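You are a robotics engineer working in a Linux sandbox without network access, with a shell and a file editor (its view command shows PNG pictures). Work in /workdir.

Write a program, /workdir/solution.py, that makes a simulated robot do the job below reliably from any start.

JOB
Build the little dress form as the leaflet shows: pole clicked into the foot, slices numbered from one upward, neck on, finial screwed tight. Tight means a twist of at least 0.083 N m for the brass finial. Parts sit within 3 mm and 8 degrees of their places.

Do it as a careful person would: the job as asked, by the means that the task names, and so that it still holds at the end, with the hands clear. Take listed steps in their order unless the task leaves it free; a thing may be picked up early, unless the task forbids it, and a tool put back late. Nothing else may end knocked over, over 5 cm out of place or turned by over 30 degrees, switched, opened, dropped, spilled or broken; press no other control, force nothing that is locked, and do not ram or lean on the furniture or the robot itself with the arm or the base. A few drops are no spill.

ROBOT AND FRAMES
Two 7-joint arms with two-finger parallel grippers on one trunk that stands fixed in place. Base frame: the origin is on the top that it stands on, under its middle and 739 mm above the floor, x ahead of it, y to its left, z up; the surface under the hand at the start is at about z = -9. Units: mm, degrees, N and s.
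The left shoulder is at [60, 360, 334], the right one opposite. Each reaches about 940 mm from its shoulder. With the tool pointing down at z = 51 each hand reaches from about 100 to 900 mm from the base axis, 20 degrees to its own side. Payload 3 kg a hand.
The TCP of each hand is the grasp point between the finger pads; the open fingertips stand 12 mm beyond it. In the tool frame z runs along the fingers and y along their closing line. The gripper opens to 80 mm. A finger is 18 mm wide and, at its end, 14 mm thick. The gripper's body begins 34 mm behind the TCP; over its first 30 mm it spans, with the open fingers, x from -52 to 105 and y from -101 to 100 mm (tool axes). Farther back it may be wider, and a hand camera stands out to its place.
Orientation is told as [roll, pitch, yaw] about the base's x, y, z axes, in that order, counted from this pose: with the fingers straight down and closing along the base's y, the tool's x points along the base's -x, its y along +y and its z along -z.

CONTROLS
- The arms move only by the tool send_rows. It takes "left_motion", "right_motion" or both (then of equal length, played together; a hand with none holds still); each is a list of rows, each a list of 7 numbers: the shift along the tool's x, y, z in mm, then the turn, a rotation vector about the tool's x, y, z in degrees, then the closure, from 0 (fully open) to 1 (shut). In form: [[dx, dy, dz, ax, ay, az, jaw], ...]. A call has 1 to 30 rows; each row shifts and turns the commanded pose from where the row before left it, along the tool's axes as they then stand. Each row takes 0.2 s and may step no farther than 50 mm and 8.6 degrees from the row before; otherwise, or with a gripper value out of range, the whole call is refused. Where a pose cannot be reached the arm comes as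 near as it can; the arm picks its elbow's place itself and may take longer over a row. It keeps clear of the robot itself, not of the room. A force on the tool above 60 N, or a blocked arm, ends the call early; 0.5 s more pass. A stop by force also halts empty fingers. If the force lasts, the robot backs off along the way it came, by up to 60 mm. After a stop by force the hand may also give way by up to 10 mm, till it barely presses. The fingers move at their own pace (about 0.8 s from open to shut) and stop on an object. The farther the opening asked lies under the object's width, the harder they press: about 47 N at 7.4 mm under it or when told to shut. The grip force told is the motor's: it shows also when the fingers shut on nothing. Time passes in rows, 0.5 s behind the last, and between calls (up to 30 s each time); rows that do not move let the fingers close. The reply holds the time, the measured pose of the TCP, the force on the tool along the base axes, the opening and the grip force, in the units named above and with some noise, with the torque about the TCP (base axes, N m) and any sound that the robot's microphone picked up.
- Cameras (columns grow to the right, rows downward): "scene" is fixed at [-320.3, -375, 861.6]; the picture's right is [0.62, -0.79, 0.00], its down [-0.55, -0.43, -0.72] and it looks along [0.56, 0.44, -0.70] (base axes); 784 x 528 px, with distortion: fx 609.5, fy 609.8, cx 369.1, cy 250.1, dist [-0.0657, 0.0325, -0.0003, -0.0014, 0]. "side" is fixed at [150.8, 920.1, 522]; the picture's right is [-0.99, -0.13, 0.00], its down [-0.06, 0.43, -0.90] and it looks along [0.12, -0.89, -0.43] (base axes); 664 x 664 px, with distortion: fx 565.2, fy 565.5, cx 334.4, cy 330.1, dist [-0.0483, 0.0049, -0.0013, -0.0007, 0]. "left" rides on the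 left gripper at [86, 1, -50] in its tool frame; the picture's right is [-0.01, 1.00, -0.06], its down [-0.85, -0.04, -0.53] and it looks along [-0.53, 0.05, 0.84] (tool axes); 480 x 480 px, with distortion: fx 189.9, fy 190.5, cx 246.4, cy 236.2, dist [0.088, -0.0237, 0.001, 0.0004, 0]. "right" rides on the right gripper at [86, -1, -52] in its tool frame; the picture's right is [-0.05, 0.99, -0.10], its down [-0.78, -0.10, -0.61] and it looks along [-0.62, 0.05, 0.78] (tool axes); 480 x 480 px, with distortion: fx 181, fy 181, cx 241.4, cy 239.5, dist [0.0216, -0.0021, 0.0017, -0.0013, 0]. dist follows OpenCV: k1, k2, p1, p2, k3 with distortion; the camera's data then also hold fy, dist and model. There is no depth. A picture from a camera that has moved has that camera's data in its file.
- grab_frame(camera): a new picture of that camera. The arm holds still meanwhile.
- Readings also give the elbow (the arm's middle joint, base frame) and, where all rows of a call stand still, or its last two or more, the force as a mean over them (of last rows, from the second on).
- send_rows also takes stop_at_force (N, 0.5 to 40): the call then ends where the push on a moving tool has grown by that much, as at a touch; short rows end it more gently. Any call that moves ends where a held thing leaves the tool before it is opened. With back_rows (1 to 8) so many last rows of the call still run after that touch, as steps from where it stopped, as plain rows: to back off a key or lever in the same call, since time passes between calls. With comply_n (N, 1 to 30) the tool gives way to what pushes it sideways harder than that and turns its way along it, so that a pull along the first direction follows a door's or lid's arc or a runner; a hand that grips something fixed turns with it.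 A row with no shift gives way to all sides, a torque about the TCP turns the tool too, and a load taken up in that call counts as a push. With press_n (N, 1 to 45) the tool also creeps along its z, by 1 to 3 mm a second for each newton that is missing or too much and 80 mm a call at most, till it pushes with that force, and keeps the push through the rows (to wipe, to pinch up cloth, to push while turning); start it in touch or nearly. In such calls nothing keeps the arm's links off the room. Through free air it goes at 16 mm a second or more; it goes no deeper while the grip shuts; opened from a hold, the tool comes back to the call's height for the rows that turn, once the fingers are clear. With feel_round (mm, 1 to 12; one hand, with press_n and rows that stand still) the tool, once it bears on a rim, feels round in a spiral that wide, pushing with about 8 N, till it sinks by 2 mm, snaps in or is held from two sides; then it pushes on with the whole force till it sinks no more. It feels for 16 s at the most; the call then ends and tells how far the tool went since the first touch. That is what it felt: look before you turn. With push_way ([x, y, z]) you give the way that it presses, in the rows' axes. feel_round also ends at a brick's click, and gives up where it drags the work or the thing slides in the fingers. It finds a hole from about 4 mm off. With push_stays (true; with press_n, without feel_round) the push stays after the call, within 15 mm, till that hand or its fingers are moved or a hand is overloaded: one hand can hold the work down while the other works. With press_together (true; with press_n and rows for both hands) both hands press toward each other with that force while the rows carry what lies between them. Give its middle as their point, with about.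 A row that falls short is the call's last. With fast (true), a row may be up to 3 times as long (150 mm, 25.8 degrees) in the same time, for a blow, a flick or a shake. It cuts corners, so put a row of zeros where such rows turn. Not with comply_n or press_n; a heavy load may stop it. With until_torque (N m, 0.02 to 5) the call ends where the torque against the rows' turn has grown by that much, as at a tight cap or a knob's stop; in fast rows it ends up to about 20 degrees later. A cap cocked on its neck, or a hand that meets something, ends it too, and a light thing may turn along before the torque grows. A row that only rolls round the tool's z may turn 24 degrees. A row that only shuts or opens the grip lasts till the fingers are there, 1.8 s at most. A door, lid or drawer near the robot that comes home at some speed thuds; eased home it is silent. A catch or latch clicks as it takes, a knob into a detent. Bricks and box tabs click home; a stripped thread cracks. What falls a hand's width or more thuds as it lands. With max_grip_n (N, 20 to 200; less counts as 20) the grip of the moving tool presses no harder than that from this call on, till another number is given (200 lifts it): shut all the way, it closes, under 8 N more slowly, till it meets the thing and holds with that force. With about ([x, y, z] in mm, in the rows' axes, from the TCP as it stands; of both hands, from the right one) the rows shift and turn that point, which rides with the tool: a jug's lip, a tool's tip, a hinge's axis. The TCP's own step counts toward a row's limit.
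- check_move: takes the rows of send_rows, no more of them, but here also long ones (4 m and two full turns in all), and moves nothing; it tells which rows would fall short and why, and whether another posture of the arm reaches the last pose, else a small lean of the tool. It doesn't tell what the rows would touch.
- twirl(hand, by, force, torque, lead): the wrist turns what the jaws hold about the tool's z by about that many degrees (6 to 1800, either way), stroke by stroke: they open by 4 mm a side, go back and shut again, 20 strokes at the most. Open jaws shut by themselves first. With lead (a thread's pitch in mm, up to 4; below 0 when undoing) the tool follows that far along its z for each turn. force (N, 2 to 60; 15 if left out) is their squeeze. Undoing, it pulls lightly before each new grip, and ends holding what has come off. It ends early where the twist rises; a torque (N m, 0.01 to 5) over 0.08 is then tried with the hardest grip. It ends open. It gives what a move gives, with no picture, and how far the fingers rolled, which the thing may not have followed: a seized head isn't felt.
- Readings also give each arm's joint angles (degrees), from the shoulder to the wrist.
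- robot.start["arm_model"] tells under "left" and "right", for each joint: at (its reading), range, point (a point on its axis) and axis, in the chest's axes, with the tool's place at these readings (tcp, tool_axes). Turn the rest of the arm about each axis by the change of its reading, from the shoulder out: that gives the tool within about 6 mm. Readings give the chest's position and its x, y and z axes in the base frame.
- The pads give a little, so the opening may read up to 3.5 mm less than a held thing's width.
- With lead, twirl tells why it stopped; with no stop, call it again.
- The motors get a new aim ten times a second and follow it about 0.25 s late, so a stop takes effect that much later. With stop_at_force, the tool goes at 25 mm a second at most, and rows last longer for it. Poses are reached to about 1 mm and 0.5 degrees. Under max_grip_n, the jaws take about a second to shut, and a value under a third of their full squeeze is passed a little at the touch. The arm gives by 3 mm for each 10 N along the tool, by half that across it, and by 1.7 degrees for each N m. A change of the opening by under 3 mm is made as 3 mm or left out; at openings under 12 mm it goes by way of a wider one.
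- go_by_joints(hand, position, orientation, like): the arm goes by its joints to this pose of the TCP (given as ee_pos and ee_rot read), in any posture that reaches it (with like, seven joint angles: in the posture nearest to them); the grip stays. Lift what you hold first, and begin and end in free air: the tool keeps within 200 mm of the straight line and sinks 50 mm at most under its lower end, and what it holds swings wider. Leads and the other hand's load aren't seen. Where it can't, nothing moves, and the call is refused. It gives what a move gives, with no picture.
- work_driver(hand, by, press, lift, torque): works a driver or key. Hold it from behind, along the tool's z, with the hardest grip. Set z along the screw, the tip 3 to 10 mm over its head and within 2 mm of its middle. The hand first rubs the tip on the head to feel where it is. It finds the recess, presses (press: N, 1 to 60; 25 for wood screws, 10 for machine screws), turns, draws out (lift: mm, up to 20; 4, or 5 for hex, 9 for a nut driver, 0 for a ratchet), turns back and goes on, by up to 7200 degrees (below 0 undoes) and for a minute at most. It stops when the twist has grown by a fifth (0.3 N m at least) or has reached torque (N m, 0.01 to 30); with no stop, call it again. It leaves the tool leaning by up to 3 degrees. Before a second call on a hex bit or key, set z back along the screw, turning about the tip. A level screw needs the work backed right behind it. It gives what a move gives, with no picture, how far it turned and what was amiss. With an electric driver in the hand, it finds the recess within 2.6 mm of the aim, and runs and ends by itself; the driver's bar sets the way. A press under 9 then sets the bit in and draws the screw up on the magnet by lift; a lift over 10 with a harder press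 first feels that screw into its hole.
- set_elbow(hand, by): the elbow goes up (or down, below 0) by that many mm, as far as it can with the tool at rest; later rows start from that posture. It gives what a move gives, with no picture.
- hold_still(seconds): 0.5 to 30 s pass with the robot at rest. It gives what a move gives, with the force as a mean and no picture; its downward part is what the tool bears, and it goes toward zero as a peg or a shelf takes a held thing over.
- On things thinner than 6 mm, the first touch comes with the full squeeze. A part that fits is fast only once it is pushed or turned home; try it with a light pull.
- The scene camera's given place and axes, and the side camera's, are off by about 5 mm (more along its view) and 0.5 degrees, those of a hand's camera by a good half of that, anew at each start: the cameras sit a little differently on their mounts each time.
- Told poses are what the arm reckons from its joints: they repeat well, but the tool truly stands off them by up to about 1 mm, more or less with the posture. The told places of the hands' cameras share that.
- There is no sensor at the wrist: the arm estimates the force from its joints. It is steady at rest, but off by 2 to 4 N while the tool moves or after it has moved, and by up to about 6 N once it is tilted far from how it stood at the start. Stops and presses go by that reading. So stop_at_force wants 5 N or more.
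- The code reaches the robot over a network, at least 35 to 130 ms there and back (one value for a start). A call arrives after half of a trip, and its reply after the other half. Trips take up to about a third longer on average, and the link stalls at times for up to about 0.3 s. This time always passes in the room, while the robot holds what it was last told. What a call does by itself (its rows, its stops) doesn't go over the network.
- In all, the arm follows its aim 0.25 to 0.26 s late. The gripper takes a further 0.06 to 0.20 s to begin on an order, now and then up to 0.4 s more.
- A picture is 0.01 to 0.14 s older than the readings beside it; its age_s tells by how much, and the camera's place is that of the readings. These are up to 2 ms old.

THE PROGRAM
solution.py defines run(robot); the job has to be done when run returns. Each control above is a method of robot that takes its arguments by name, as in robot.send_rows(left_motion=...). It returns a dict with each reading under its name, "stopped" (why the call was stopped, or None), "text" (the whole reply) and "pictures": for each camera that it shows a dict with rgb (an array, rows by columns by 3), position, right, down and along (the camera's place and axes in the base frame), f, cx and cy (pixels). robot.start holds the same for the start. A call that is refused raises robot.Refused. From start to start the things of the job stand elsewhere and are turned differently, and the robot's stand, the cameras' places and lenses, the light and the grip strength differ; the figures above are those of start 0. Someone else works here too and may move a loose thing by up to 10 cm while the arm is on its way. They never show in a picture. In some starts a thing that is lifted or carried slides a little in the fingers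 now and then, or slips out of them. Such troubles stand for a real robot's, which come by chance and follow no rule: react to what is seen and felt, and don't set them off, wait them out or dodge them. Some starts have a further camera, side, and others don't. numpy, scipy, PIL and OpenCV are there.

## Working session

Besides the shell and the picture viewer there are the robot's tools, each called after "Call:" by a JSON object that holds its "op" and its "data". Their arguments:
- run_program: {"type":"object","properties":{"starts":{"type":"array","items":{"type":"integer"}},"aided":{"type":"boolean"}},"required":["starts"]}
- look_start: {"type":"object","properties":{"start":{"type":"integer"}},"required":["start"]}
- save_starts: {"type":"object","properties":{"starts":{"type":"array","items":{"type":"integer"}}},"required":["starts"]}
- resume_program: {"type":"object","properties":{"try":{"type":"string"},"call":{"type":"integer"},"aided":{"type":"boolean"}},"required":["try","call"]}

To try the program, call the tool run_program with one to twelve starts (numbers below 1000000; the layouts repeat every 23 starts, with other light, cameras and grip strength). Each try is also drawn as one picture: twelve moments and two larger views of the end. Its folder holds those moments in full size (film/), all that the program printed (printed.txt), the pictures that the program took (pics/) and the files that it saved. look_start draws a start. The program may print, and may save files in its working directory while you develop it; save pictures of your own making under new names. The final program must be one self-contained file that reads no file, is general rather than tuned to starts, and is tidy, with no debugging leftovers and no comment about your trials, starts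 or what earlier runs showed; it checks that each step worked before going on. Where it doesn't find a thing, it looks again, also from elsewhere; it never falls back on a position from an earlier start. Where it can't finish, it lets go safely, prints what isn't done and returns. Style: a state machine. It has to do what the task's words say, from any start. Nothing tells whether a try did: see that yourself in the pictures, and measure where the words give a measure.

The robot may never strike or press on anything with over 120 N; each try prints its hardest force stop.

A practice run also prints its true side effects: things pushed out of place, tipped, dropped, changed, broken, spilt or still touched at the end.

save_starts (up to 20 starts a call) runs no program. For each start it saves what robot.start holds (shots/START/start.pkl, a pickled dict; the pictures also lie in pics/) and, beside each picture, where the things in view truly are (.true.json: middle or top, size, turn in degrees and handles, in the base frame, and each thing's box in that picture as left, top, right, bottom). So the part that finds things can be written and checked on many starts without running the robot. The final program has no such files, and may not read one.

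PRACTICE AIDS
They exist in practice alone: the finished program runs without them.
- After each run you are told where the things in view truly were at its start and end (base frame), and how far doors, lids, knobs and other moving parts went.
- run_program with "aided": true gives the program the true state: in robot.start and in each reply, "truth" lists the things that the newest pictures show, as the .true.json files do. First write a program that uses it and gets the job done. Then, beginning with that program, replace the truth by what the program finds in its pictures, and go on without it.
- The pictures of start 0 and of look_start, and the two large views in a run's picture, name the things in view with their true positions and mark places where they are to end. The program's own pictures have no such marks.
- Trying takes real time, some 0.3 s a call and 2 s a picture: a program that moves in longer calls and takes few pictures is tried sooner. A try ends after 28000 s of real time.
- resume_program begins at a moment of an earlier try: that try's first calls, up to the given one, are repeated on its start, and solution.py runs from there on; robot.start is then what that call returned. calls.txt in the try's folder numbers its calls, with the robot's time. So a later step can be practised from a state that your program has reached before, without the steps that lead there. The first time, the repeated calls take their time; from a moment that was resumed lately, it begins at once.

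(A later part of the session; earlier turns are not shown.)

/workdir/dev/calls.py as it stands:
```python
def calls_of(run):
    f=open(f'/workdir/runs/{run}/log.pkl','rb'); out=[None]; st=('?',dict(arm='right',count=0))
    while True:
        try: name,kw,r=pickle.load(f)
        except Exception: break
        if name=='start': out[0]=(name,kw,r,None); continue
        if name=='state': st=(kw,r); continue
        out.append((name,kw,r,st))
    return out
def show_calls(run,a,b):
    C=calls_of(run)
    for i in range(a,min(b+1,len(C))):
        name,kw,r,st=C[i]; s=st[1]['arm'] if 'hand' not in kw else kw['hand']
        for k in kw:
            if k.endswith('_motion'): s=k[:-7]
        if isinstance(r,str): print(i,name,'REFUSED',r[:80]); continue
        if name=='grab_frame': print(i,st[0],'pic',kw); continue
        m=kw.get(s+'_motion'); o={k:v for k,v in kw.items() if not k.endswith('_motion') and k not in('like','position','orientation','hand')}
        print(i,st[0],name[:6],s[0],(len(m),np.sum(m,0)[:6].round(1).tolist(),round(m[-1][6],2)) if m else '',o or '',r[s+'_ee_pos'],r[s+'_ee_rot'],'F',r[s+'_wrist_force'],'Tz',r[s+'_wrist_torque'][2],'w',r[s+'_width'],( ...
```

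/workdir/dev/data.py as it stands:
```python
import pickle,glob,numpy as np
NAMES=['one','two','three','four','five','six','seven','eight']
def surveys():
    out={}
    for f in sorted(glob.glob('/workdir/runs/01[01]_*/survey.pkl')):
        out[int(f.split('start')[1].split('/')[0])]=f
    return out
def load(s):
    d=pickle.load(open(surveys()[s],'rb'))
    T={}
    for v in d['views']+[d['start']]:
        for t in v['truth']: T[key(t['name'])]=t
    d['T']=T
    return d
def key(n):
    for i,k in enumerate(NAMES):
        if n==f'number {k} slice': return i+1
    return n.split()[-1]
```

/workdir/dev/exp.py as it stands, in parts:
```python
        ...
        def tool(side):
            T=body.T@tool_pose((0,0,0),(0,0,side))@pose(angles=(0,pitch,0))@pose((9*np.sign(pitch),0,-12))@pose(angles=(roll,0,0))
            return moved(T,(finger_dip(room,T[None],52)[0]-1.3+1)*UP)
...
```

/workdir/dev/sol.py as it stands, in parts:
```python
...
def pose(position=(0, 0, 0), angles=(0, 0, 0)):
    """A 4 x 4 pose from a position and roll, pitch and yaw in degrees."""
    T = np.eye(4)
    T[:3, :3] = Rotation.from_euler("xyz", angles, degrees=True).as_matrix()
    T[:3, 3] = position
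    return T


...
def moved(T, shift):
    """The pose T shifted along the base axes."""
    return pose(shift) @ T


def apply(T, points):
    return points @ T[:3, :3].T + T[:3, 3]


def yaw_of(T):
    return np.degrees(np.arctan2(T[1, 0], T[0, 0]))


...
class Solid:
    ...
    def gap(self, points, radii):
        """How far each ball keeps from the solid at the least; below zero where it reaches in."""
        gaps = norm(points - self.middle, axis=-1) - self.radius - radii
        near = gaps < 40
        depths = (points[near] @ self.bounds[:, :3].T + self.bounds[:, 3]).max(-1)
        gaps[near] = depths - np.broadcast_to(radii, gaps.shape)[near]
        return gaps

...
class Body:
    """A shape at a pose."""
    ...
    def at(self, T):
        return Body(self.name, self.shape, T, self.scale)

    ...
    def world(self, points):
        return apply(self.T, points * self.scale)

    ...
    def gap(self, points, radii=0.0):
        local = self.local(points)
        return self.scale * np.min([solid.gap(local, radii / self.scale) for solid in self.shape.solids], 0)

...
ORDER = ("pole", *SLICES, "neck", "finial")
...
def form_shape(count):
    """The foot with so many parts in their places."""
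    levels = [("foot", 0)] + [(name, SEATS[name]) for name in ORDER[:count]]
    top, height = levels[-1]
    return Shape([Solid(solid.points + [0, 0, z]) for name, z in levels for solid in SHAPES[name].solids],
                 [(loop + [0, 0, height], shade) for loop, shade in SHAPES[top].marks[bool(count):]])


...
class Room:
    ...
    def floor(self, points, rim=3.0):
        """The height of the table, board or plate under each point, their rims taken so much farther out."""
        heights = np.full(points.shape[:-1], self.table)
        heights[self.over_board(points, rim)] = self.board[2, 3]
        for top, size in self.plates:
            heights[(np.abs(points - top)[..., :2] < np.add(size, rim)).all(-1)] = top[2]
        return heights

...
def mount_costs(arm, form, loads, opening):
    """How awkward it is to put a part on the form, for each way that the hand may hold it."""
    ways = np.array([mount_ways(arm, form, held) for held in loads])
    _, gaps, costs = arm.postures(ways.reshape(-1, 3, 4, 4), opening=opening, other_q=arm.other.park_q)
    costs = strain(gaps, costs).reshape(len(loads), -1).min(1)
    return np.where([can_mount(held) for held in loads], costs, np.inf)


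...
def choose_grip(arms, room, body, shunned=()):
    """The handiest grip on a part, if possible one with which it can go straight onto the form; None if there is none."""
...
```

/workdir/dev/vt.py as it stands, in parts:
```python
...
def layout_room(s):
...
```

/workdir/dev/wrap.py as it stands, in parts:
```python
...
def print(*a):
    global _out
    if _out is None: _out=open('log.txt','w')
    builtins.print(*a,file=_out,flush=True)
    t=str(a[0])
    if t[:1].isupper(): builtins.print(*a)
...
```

```bash
cd /workdir && grep -v -E "reads|knob|load " runs/020_start0/log.txt | cut -c1-200 | head -50; cat dev/feas.py; cat dev/vt.py; ls runs
```

```text
   range -209.0 119.0
   ! 302 send_rows ['stopped in row 4 (right hand): the force on the tool changed by as much as was asked; the ']
   lowered 1.7 F [-0.9 -1.  -1.4] off [-0.15 -0.31]
   on [291.9 -10.9 208.1] [-0.3  0.4 71.2] F [-0.9 -1.  -1.4] T [0.   0.03 0.02] w 25.5 q7 -13.7
   truth [([292.0, -12.0, 209.0], 13.0, 0, [195.0, 223.0]), ([292.0, -13.0, 24.0], -95.0, 0, [-3.0, 51.0])]
   pressed [292.  -10.8 208.1] [-0.3  0.4 71.2] F [-1.9 -2.5  5.1] T [-0.03  0.05  0.01] w 25.5 q7 -13.8
   turned 108 stopped False [293.1 -12.7 207.8] [ -0.2   0.3 -40.6] F [-2.8 -3.   5.6] T [-0.06  0.02 -0.05] w 25.5 q7 94.1
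   open [292.9 -12.9 207.7] [ -0.2   0.3 -40.6] F [-0.5 -0.3  1. ] T [ 0.09 -0.02 -0.04] w 37.8 q7 94.2
   back [291.9 -11.7 203.8] [   0.1   -0.4 -140.6] F [-0.5 -0.5  1.1] T [ 0.12  0.   -0.01] w 37.8 q7 -159.2
   truth [([292.0, -12.0, 209.0], -99.0, 0, [195.0, 223.0]), ([292.0, -12.0, 24.0], -95.0, 0, [-3.0, 51.0])]
   pressed [292.2 -11.4 203.7] [   0.    -0.4 -140.6] F [-1.3 -2.3  8.7] T [-0.01  0.06 -0.03] w 25.2 q7 -159.3
   turned 344 stopped False [291.6 -11.2 203.4] [ -0.1  -0.2 -20.8] F [-2.3 -2.1  6.2] T [ 0.26 -0.12 -0.06] w 25.2 q7 76.4
   open [292.  -11.4 203.5] [ -0.3   0.1 -20.8] F [ 0.3 -0.5 -0.3] T [ 0.06  0.   -0.1 ] w 37.4 q7 76.1
   back [291.7 -11.5 203.6] [   0.    -0.2 -140.7] F [ 0.   1.  -0.2] T [-0.19  0.05 -0.05] w 37.4 q7 -159.5
   truth [([292.0, -12.0, 208.0], 20.0, 0, [194.0, 222.0]), ([292.0, -12.0, 24.0], -95.0, 0, [-3.0, 51.0])]
   pressed [291.9 -11.3 203.6] [   0.    -0.2 -140.7] F [-0.9 -1.4  7.4] T [-0.22  0.07 -0.03] w 25.9 q7 -159.5
   turned 579 stopped False [291.9 -11.  203. ] [ -0.1  -0.1 -20.6] F [-1.2 -2.5  5.5] T [ 0.11 -0.04 -0.02] w 25.9 q7 75.9
   open [292.  -11.3 203. ] [ -0.1  -0.1 -20.6] F [-0.1 -0.6  0.6] T [ 0.06 -0.08 -0.09] w 37.8 q7 75.8
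   back [291.9 -11.8 204.2] [   0.    -0.1 -140.8] F [-0.4  0.6  1.1] T [-0.03 -0.04 -0.1 ] w 37.8 q7 -158.8
   truth [([292.0, -11.0, 208.0], 141.0, 0, [194.0, 222.0]), ([292.0, -11.0, 24.0], -95.0, 0, [-3.0, 51.0])]
   pressed [292.  -11.2 203.2] [   0.    -0.2 -140.8] F [-1.9 -0.8  5.1] T [-0.06 -0.11 -0.06] w 25.5 q7 -158.8
   turned 814 stopped False [292.7 -10.9 202.6] [  0.2   0.  -20.9] F [-0.4 -1.   5.2] T [ 0.2  -0.31 -0.02] w 25.5 q7 76.3
   open [292.6 -11.1 202.5] [ -0.2   0.2 -20.8] F [-0.7 -0.8  0.9] T [ 0.06  0.   -0.09] w 37.4 q7 76.0
   back [292.3 -11.5 206.3] [   0.    -0.2 -140.8] F [-0.7 -0.3  1. ] T [ 0.01 -0.1   0.06] w 37.4 q7 -159.2
   truth [([292.0, -11.0, 207.0], -99.0, 0, [193.0, 221.0]), ([292.0, -11.0, 24.0], -95.0, 0, [-3.0, 51.0])]
   pressed [292.3 -11.  206.4] [   0.1   -0.2 -140.7] F [-2.4 -2.1  8.7] T [-0.14 -0.08  0.04] w 25.2 q7 -159.2
   turned 1050 stopped False [292.6 -11.1 205.8] [  0.2   0.  -20.9] F [1.3 0.1 4. ] T [ 0.14 -0.15  0.01] w 25.2 q7 76.4
   open [292.2 -11.5 205.6] [ -0.2   0.3 -20.8] F [ 0.2 -0.6  0.6] T [0.   0.05 0.06] w 37.1 q7 76.1
   back [291.8 -11.2 206.2] [  -0.2   -0.2 -140.9] F [-0.3 -2.4  0.2] T [ 0.25 -0.08 -0.06] w 37.1 q7 -159.1
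   truth [([292.0, -11.0, 207.0], 20.0, 0, [193.0, 221.0]), ([292.0, -11.0, 24.0], -95.0, 0, [-3.0, 51.0])]
   pressed [291.9 -11.  206.2] [  -0.2   -0.2 -140.9] F [-0.9 -3.9  5.7] T [ 0.13 -0.02 -0.06] w 25.9 q7 -159.2
   ! 359 send_rows ['stopped in row 20 (right hand): the torque grew by the amount asked; the commanded pose is']
   turned 1197 stopped True [292.4 -10.6 206. ] [-0.2 -0.2 69. ] F [-1.3  0.5  1.4] T [-0.14 -0.16 -0.1 ] w 25.9 q7 -11.8
   still [292.4 -10.6 206. ] [-0.2 -0.2 69. ] F [-1.2  0.4  1.2] T [-0.13 -0.15 -0.1 ] w 25.9 q7 -11.8
   still [292.4 -10.6 206. ] [-0.2 -0.1 69. ] F [-1.1  0.4  1.1] T [-0.14 -0.15 -0.1 ] w 25.9 q7 -11.8
   still [292.4 -10.6 206. ] [-0.2 -0.1 69. ] F [-1.1  0.4  1. ] T [-0.15 -0.15 -0.11] w 25.9 q7 -11.8
   +2 [292.4 -10.6 206. ] [-0.2 -0.2 66.7] F [-0.9  0.2  1.8] T [-0.17 -0.07  0.01] w 25.9 q7 -9.5
   +2 [292.4 -10.6 206. ] [-0.2 -0.2 64.8] F [-1.1 -0.1  1.5] T [-0.03 -0.06 -0.09] w 25.9 q7 -7.6
   +2 [292.4 -10.6 206. ] [-0.2 -0.2 62.8] F [-1.1 -0.4  1. ] T [-0.05 -0.11 -0.05] w 25.9 q7 -5.6
   open [292.4 -10.6 206. ] [-0.2 -0.2 62.8] F [-1.2 -0.2  0.9] T [-0.03 -0.09 -0.03] w 37.8 q7 -5.6
   still [292.4 -10.6 206. ] [-0.2 -0.2 62.8] F [-1.2 -0.2  1. ] T [-0.03 -0.12 -0.02] w 37.8 q7 -5.6
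   still [292.4 -10.6 206. ] [-0.2 -0.2 62.8] F [-1.2 -0.2  1. ] T [-0.02 -0.11 -0.04] w 37.8 q7 -5.6
   back [291.3 -12.2 202.9] [  -0.1    0.1 -137.4] F [-1.  -0.6  0.3] T [ 0.1  -0.09 -0.11] w 37.8 q7 -162.4
   truth [([292.0, -11.0, 206.0], -136.0, 0, [192.0, 220.0]), ([292.0, -11.0, 24.0], -95.0, 0, [-3.0, 51.0])]
   pressed [291.3 -11.8 202.9] [  -0.1    0.  -137.3] F [-2.5 -2.6  7.8] T [ 0.01 -0.07 -0.11] w 24.8 q7 -162.4
   ! 378 send_rows ['stopped in row 7 (right hand): the torque grew by the amount asked; the commanded pose is ']
   turned 1240 stopped True [291.  -10.9 202.9] [ -0.2   0.  177.8] F [-1.6 -1.1  1.4] T [ 0.03 -0.09 -0.01] w 24.8 q7 -118.8
   still [291.1 -11.  202.9] [ -0.2   0.  177.7] F [-1.7 -1.   0.9] T [ 0.03 -0.08 -0.01] w 24.8 q7 -118.8
   still [291.1 -11.  202.9] [ -0.2   0.  177.7] F [-1.6 -0.9  0.9] T [ 0.06 -0.11  0.02] w 24.8 q7 -118.8
   still [291.1 -11.  202.9] [ -0.2   0.  177.7] F [-1.5 -1.   0.9] T [ 0.04 -0.1   0.01] w 24.8 q7 -118.8
for s in map(int,sys.argv[1:]):
    link,room,L,R,T=layout_room(s); f=room.things.pop('foot'); out=[]; t=time.time()
    for i,k in enumerate(ORDER):
        room.things['form']=Body('form',form_shape(i),f.T,f.scale)
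        if k not in room.things: out.append(f'{k}?'); continue
        b=room.things[k]
        try:
            g=choose_grip((L,R),room,b); c=choose_grip.cost
            if g is None: raise Trouble()
            if c>9:
                out.append(f"{k}:{g.arm.side[0]} c{c:.0f} tilt{tilt_of(g.pads):.0f} skew{wrap(np.degrees(np.arctan2(-g.pads[0,1],g.pads[1,1])),180):.0f} sh{g.pads[0,3]:.0f} sw{g.q[2]:.0f}"+(' RELAY' if np.isinf(mount_costs(g.arm,room.things['form'],[b.at(inv(g.tool(b))@b.T)],g.opening)[0]) else ''))
        except Trouble as e: out.append(f'{k}:NONE {b.T[:2,3].round()} {yaw_of(b.T):.0f}')
        del room.things[k]
    print(s,'%.0fs'%(time.time()-t),out)
import sys; sys.path.insert(0,'/workdir/dev')
from sol import *
import sol, pickle, time
from data import load, key, surveys
def eyes_of(st): return {s:Eye(st['pictures'][s],tool_pose(st[s+'_ee_pos'],st[s+'_ee_rot'])) for s in ('left','right')}
def views_of(d,eyes=None):
    eyes=eyes or eyes_of(d['start'])
    return [View(p,eyes[s],v.get('opening',80)) for v in d['views'] for s,p in v['pictures'].items()]
def true_bodies(T):
    sc=T['board']['size'][0]/656 if 'board' in T else T['pole']['size'][2]/167.2
    B={}
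    for k,t in T.items():
        if k not in SHAPES or k in ('board','leaflet'): continue
        z=t['foot_top_z'][0] if t['tilt']<1 else t['centre'][2]-SHAPES[k].height*sc/2
        B[k]=Body(k,SHAPES[k],pose([*t['centre'][:2],z],(0,0,t['yaw'])),sc)
    B['holder']=Body('holder',SHAPES['holder'],moved(B['pole'].T,(0,0,-4)),sc)
    return B
def draw(view,bodies,centre=None,half=60,size=300,others=(),dots=True):
    c=view.project(np.array(centre,float))[0] if centre is not None else np.array([240,240.])
    k=size/(2*half); M=np.array([[k,0,size/2-k*c[0]],[0,k,size/2-k*c[1]]])
    im=cv2.warpAffine(view.image.astype('u1'),M,(size,size),flags=cv2.INTER_CUBIC)
    for b in bodies if dots else []:
        e=Edges(view,b,[*bodies,*others])
        if not len(e): continue
        pts,px,n,_=e.geometry(view,b); off,tr=e.match(view,px,n,2)
        for p,o,t in zip(px@M[:,:2].T+M[:,2],off,tr):
            cv2.circle(im,tuple((p*8).astype(int)),6,(0,255,0) if abs(o)<.8 and t>.3 else (255,0,0),-1,cv2.LINE_AA,3)
    return im
def near(view,b,size=300,**kw):
    c=b.world(np.array([0,0,b.shape.height/2])); r=norm(b.shape.points-[0,0,b.shape.height/2],axis=1).max()
    half=1.25*r*view.focal[0]/max(30,(c-view.place)@view.T[:3,2])
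    return draw(view,[b],c,half,size,**kw)
def save(ims,cols,name='a'):
    ims=list(ims)+[ims[0]*0]*(-len(ims)%cols)
    cv2.imwrite(f'/workdir/pics/{name}.png',np.vstack([np.hstack(ims[i:i+cols]) for i in range(0,len(ims),cols)])[...,::-1])
def label(im,t):
    cv2.putText(im,str(t),(3,14),0,.45,(255,255,0),1,cv2.LINE_AA); return im
def close(run='014_start35'):
    d=pickle.load(open(f'/workdir/runs/{run}/close.pkl','rb')); V=views_of(d); B=true_bodies(d['T'])
    return d,V,B
def near_views(V,b,n=3):
    c=b.world(np.array([[0,0,b.shape.height*(.9 if b.name=='pole' else .5)]]))
    return sorted([v for v in V if v.shows(c)[0] and np.abs(v.project(c)[0]-240).max()<190],key=lambda v:norm(v.place-c))[:n]
def stock(V,verbose=False):
    room=Room([np.array([60,360,334.]),np.array([60,-360,334.])])
    board=find_board(V); room.furnish(board.T,board.scale)
    foot=room.things['foot']=find_foot(V,room)
    T=board.T@pose(HOLDER_ON_BOARD*board.scale,(0,0,90))
    room.things['holder']=Body('holder',SHAPES['holder'],T,board.scale)
    room.things['pole']=Body('pole',SHAPES['pole'],moved(T,(0,0,4)),board.scale)
    room.things['leaflet']=find_leaflet(V,room)
    room.things.update(find_parts(V,room,[*SLICES,'neck','finial']))
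    bs=[board]+[b for k,b in room.things.items() if k!='leaflet']
    q=fit(bs,V,[LOOSE if tilt_of(b.T)>.5 else LEVEL for b in bs],calibrate=True,reaches=(3,3,2,2,1.5))
    room.furnish(board.T,board.scale)
    return room,{b.name:x for b,x in zip(bs,q)}
def report(s,room,q,T):
    bad=[];E=[]
    for k in [*SLICES,'neck','finial','foot','pole','leaflet']:
        b=room.things.get(k); t=T[k]
        if b is None: bad.append(f'{k} MISSING'); continue
        c=b.world(np.array([96.5,0,0] if k=='leaflet' else [0,0,b.shape.height/2])); e=c-t['centre']; dy=wrap(yaw_of(b.T)-t['yaw']-90*(k=='leaflet'),180)*(k!='finial')
        if k=='leaflet': e[2]=0
        E.append(e[2])
        if norm(e[:2])>(1.3 if k!='leaflet' else 5) or abs(e[2])>2.5 or abs(dy)>2.5 or abs(tilt_of(b.T)-t['tilt'])>2.5: bad.append(f"{k} {e.round(1)} yaw {dy:.1f} tilt {tilt_of(b.T):.0f}/{t['tilt']}")
    print(s,'dz %.1f'%np.median(E),'q',np.array([q.get(k,0) for k in [*SLICES,'neck','finial','foot','pole']]),bad)
exec(open('/workdir/dev/aid.py').read())
class Fake:
    def __init__(s,st): s.start=st
def layout_room(s):
    import json,glob
    st=pickle.load(open(f'/workdir/shots/{s}/start.pkl','rb')); T={}
    for f in glob.glob(f'/workdir/shots/{s}/pics/*.true.json'):
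        for t in json.load(open(f))['things']: T[key_(t['name'])]=t
    for k in surveys():
        if k%23==s: d=load(k); T=d['T']; st=d['start']
    link,room,L,R=make_arms(Fake(st)); true_room(room,T)
    for a in (L,R): link.readings[a.side+'_joint angles']=a.park_q
    return link,room,L,R,T
def why(arm,q,opening):
    m,r,l=arm.chain.cover(q,arm.hand(opening)); mv=l>=2; out=[]
    for b in arm.room.stand+arm.room.around+list(arm.room.things.values()):
        g=b.gap(m[:,mv],(r+8*(l<6))[mv]); i=np.unravel_index(g.argmin(),g.shape); out.append((round(g.min()),b.name,int(l[mv][i[1]]),m[:,mv][i].round().tolist()))
    th,sz,tl=arm.other.chain.cover(arm.other.park_q[None],HAND_ROUGH)
    ap=cdist(m.reshape(-1,3),th[0]).reshape(len(q),len(r),-1)-r[:,None]-sz; i=np.unravel_index(ap.argmin(),ap.shape); out.append((round(ap.min()-10),'other',int(l[i[1]]),int(tl[i[2]])))
    far,near=l>=5,l<=1; own=norm(m[:,far,None]-m[:,None,near],axis=-1)-r[far,None]-r[near]; out.append((round(own.min()-10),'own'))
    return sorted(out,key=lambda x:x[0])[:2]
def unpack(r):
    r=dict(r); r['pictures']={k:{**p,'rgb':cv2.imdecode(p['rgb'],1)} for k,p in r.get('pictures',{}).items()}
    return r
def read_log(run):
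    """list of pictures: dict(state, part, view, snap (state at its start), after (next state's snap), truth, call)"""
    import glob
    f=open(glob.glob(f'/workdir/runs/{run}/log.pkl')[0],'rb'); out=[]; rd={}; n=0; pend=[]
    while True:
        try: name,kw,r=pickle.load(f)
        except Exception: break
        if name=='start': st=unpack(r); rd.update(r); continue
        if name=='state':
            for p in pend: p['after']=r
            pend=[]; state,snap=kw,r; continue
        n+=1
        if isinstance(r,str): continue
        if name!='grab_frame': rd.update(r); continue
        side=kw['camera']; out.append(dict(state=state,part=ORDER[min(snap['count'],10)],snap=snap,after=snap,raw=r,side=side,width=rd[side+'_width'],call=n,start=st,k=len(pend),truth={key_(t['name']):t for t in r.get('truth',[])})); pend.append(out[-1])
    return out
def view_of(p,eye=None):
    if eye is None:
        eye=eyes_of(p['start'])[p['side']]; i=p['side']=='right'; eye.error=p['after']['eyes'][i].copy(); eye.cast=p['after']['casts'][i]
    return View(unpack(p['raw'])['pictures'][p['side']],eye,p['width'])
def thing_of(snap,k):
    T,sc=snap['things'][k]; return Body(k,form_shape(snap['count']) if k=='form' else SHAPES[k],T.copy(),sc)
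def held_of(snap): return Body(snap['held'][0],SHAPES[snap['held'][0]],snap['held'][1].copy(),snap['scale'])
def hs(b):
    H=DOWN@b.T; return np.r_[H[:3,3],Rotation.from_matrix(H[:3,:3]).as_euler('xyz',degrees=True)].round(1)
exec(open('/workdir/dev/calls.py').read())
003_start0
004_start0
005_start0
006_start0
007_start0
008_start0
009_start0
010_start0
010_start3
010_start6
011_start24
011_start25
011_start27
011_start28
011_start31
011_start32
011_start35
011_start36
011_start37
011_start40
011_start41
011_start43
012_start37
013_start0
014_start35
015_start30
016_start0
017_start0
018_start0
019_start0
019_start2
020_start0
021_start1
021_start2
021_start4
021_start5
022_start5
023_start4
024_start4
025_start4
026_start2
027_start2
028_start2
029_start2
```

```bash
cd /workdir && grep -v -E "reads|knob|load " runs/019_start0/log.txt | cut -c1-170 | sed -n '14,44p'; cat dev/aid.py; ./py <<'E'
# where do the parts lie, in the board's frame; how often is there no grip after a random move
rng=np.random.default_rng(1)
for s in range(23):
    link,room,L,R,T=layout_room(s)
    b=room.things.get(8); f=room.things['foot']
    lf=room.things.get('leaflet')
    print(s,'board',room.board[:2,3].round(),round(yaw_of(room.board)),'s8',b and (apply(inv(room.board),b.T[:3,3]).round(),round(yaw_of(b.T))),'foot',apply(inv(room.board),f.T[:3,3]).round()[:2],'leaflet',lf and apply(inv(room.board),lf.T[:3,3]).round()[:2])
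E
```

```text
PLUG: the pole did not enter the foot
recover pole call 41 pic 13 t 72.0
line_up pole call 42 pic 13 t 73.0
   form 0.76
   held right [  -0.5     0.01 -141.07] [-0.1 -0.  -0.1] w 11.2 tool [291.2 -12.3 196.3] [-0.1  0.3 84.8]
   hover off [-0.18  0.12  3.92] form [291.34 -13.    -2.78] 84.9 [[291.0, -13.0, 24.0], -95.0]
plug pole call 46 pic 14 t 76.0
   ! 47 send_rows ['stopped in row 9 (right hand): the force on the tool changed by as much as was asked; the ']
   lowered 18.4 F [-0.1 -0.6  0.7] off [-0.28 -0.28]
   ! 50 send_rows ['heard: snap']
inspect pole call 53 pic 14 t 86.4
   recognise pole 0.73
   seat [-0.08 -0.27  1.04 -0.    0.    0.  ]
fetch 1 call 54 pic 15 t 86.4
   recognise 1 0.93
   held left [ -2.27  -0.54 -13.38] [  -3.   -17.6 -169.5] w 54.9 tool [ 266.4 -350.9   69.2] [  -0.5  -13.5 -108.1]
FETCH: slice 1 is not in the fingers as it should be
recover 1 call 65 pic 17 t 102.3
line_up 1 call 66 pic 17 t 103.5
   form 0.7
   held left [ -1.51   1.29 -13.24] [  -4.   -16.9 -163.3] w 54.9 tool [291.2  -9.7 215.1] [   1.2  -17.3 -112.1]
   hover off [ 0.   -0.07  4.16] form [291.84 -12.47  -2.74] 84.2 [[291.0, -12.0, 24.0], -95.0]
thread 1 call 70 pic 18 t 108.5
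   ! 71 send_rows ['stopped in row 8 (left hand): the force on the tool changed by as much as was asked; the c']
   lowered 10.1 F [-0.3 -1.3 -0.4] off [ 0.6  -0.17]
THREAD: slice 1 did not go over the pole
recover 1 call 71 pic 18 t 110.6
line_up 1 call 72 pic 18 t 111.6
   form 0.69
   held left [ -1.8    1.13 -13.03] [  -3.6  -17.2 -164.2] w 54.9 tool [290.8 -10.3 214.8] [   1.4  -17.6 -110.5]
   hover off [-0.14 -0.34  3.96] form [291.7  -12.5   -2.71] 84.9 [[291.0, -12.0, 24.0], -95.0]
# dev only: a room from the truth
def key_(n):
    for i,k in enumerate(['one','two','three','four','five','six','seven','eight']):
        if n==f'number {k} slice': return i+1
    return n.split()[-1]
def true_room(room,T):
    sc=T['board']['size'][0]/656 if 'board' in T else T['pole']['size'][2]/167.2
    for k,t in T.items():
        if k not in SHAPES or k in ('board','leaflet'): continue
        z=t['foot_top_z'][0] if t['tilt']<1 else t['centre'][2]-SHAPES[k].height*sc/2
        room.things[k]=Body(k,SHAPES[k],pose([*t['centre'][:2],z],(0,0,t['yaw'])),sc)
    p=room.things['pole'].T
    room.things['holder']=Body('holder',SHAPES['holder'],moved(p,(0,0,-4)),sc)
    if 'board' in T: board=pose([*T['board']['centre'][:2],T['foot']['foot_top_z'][0]],(0,0,T['board']['yaw']+90))
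    else:
        board=pose([*p[:2,3],T['foot']['foot_top_z'][0]],(0,0,wrap(yaw_of(p)+90,180)))@pose((-89*sc,103*sc,0))
    room.furnish(board,sc)
    t=T['leaflet']; L=pose([*t['centre'][:2],room.table],(0,0,t['yaw']+90))
    room.things['leaflet']=Body('leaflet',Shape([Solid(corners([-97,97],[-210,210],[0]),corners([80,97],[-210,210],[266]))]),L)
    if 't-shirt' in T: room.things['shirt']=Body('shirt',Shape([Solid(disc(115,0,16),disc(60,90,16))]),pose([*T['t-shirt']['centre'][:2],room.table]))
def make_arms(robot):
    link=Link(robot); L,R=Arm('left',link),Arm('right',link)
    room=Room([L.chain.shoulder,R.chain.shoulder]); L.room=R.room=room; L.other,R.other=R,L
    return link,room,L,R
0 board [292.   2.] -11 s8 (array([ -94., -244.,    0.]), 77) foot [  2. -15.] leaflet [273. -18.]
1 board [364. -78.] 3 s8 (array([ 109., -257.,    0.]), 93) foot [-43. -10.] leaflet [258. -97.]
2 board [341. -60.] -3 s8 (array([  15., -354.,   -2.]), -107) foot [53. 12.] leaflet [277. -55.]
3 board [352.  96.] 6 s8 (array([ 143., -289.,    0.]), -11) foot [17.  8.] leaflet [267.  53.]
4 board [364.  -3.] -5 s8 (array([  80., -331.,   -0.]), 48) foot [-30.   4.] leaflet [277. -20.]
5 board [339.  16.] -9 s8 (array([ 124., -277.,    0.]), -64) foot [-31.  -7.] leaflet [265.   0.]
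6 board [299.  -3.] -8 s8 (array([ 131., -263.,    0.]), -172) foot [ -8. -43.] leaflet [264.   2.]
7 board [346.  22.] -6 s8 (array([ 147., -292.,    0.]), -9) foot [-41.  14.] leaflet [265.  -6.]
8 board [ 340. -150.] -2 s8 (array([ 126., -250.,    0.]), 176) foot [-20. -24.] leaflet [254.  14.]
9 board [ 375. -156.] 6 s8 (array([ 154., -294.,   -1.]), 19) foot [  5. -15.] leaflet [266.  30.]
10 board [330.   5.] -15 s8 (array([   7., -128.,    0.]), -67) foot [  5. -19.] leaflet [264.   8.]
11 board [358. -62.] 5 s8 (array([-104., -250.,    0.]), 44) foot [-13.  18.] leaflet [265.  -4.]
12 board [320. -68.] -6 s8 (array([ 123., -314.,    0.]), 133) foot [-15. -10.] leaflet [270.  18.]
13 board [316.  27.] -9 s8 (array([ 136., -322.,    0.]), 73) foot [-23. -25.] leaflet [274.  35.]
14 board [359. 129.] -3 s8 (array([ 115., -237.,    0.]), 161) foot [-2.  2.] leaflet [265.   2.]
15 board [366. -39.] 4 s8 (array([ 110., -297.,    0.]), -81) foot [-13. -15.] leaflet [265.   3.]
16 board [316. -83.] -8 s8 (array([  23., -342.,   -1.]), 48) foot [3. 1.] leaflet [270.  43.]
17 board [328. -19.] 2 s8 (array([  65., -233.,    0.]), 159) foot [-2.  8.] leaflet [265.  -8.]
18 board [332.   3.] -14 s8 (array([ 101., -243.,    0.]), -55) foot [-4. 10.] leaflet [274. -13.]
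19 board [ 330. -155.] -4 s8 (array([ -34., -342.,    0.]), 177) foot [-33.  13.] leaflet [265.  -1.]
20 board [344.  24.] -8 s8 (array([ -78., -257.,    0.]), 175) foot [40. 23.] leaflet [268.  70.]
21 board [351. -70.] 1 s8 (array([ 146., -329.,    0.]), -173) foot [20.  1.] leaflet [272.  21.]
22 board [371.  10.] 1 s8 (array([ 101., -274.,    0.]), 33) foot [  4. -12.] leaflet [271.  66.]
```

```bash
cd /workdir && cat > dev/moved.py <<'E'
rng=np.random.default_rng(int(sys.argv[1])); n=bad=relay=0
for s in map(int,sys.argv[2:]):
    link,room,L,R,T=layout_room(s); f=room.things.pop('foot'); out=[]; t=time.time()
    for i,k in enumerate(ORDER):
        room.things['form']=Body('form',form_shape(i),f.T,f.scale)
        if k not in room.things: continue
        b=room.things.pop(k)
        if k=='pole': continue
        for _ in range(60):
            a=rng.uniform(0,6.28); c=b.at(moved(b.T,rng.uniform(50,100)*np.array([np.cos(a),np.sin(a),0]))@pose(angles=(0,0,rng.uniform(-30,30))))
            o=c.world(c.shape.outline); fl=room.floor(o,0)
            if np.ptp(fl)<.1 and fl[0]<room.board[2,3]+.1 and min(x.gap(o).min() for x in room.things.values())>5: break
        else: continue
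        c.T[2,3]=fl[0]; room.things[k]=c; n+=1
        g=choose_grip((L,R),room,c)
        if g is None: bad+=1; out.append(f'{k}:NONE {c.T[:2,3].round()} {yaw_of(c.T):.0f}')
        elif np.isinf(mount_costs(g.arm,room.things['form'],[c.at(inv(g.tool(c))@c.T)],g.opening)[0]): relay+=1; out.append(f'{k}:relay')
        del room.things[k]
    if out: print(s,out)
print(n,bad,relay)
E
(./py 1 $(seq 0 11) < dev/moved.py > /tmp/m1.txt &  sleep 3; ./py 2 $(seq 12 22) < dev/moved.py > /tmp/m2.txt; wait); cat /tmp/m1.txt /tmp/m2.txt
```

```text
8 ['1:NONE [ 346. -360.] -171', '2:NONE [ 247. -125.] -137']
120 2 0
13 ['3:NONE [64. -8.] 163']
14 ['finial:relay']
15 ['6:NONE [275. -86.] 115']
17 ['finial:relay']
19 ['8:NONE [ 229. -526.] 156']
20 ['3:NONE [52. -1.] 93']
21 ['1:NONE [341.  12.] 28']
110 5 2
```

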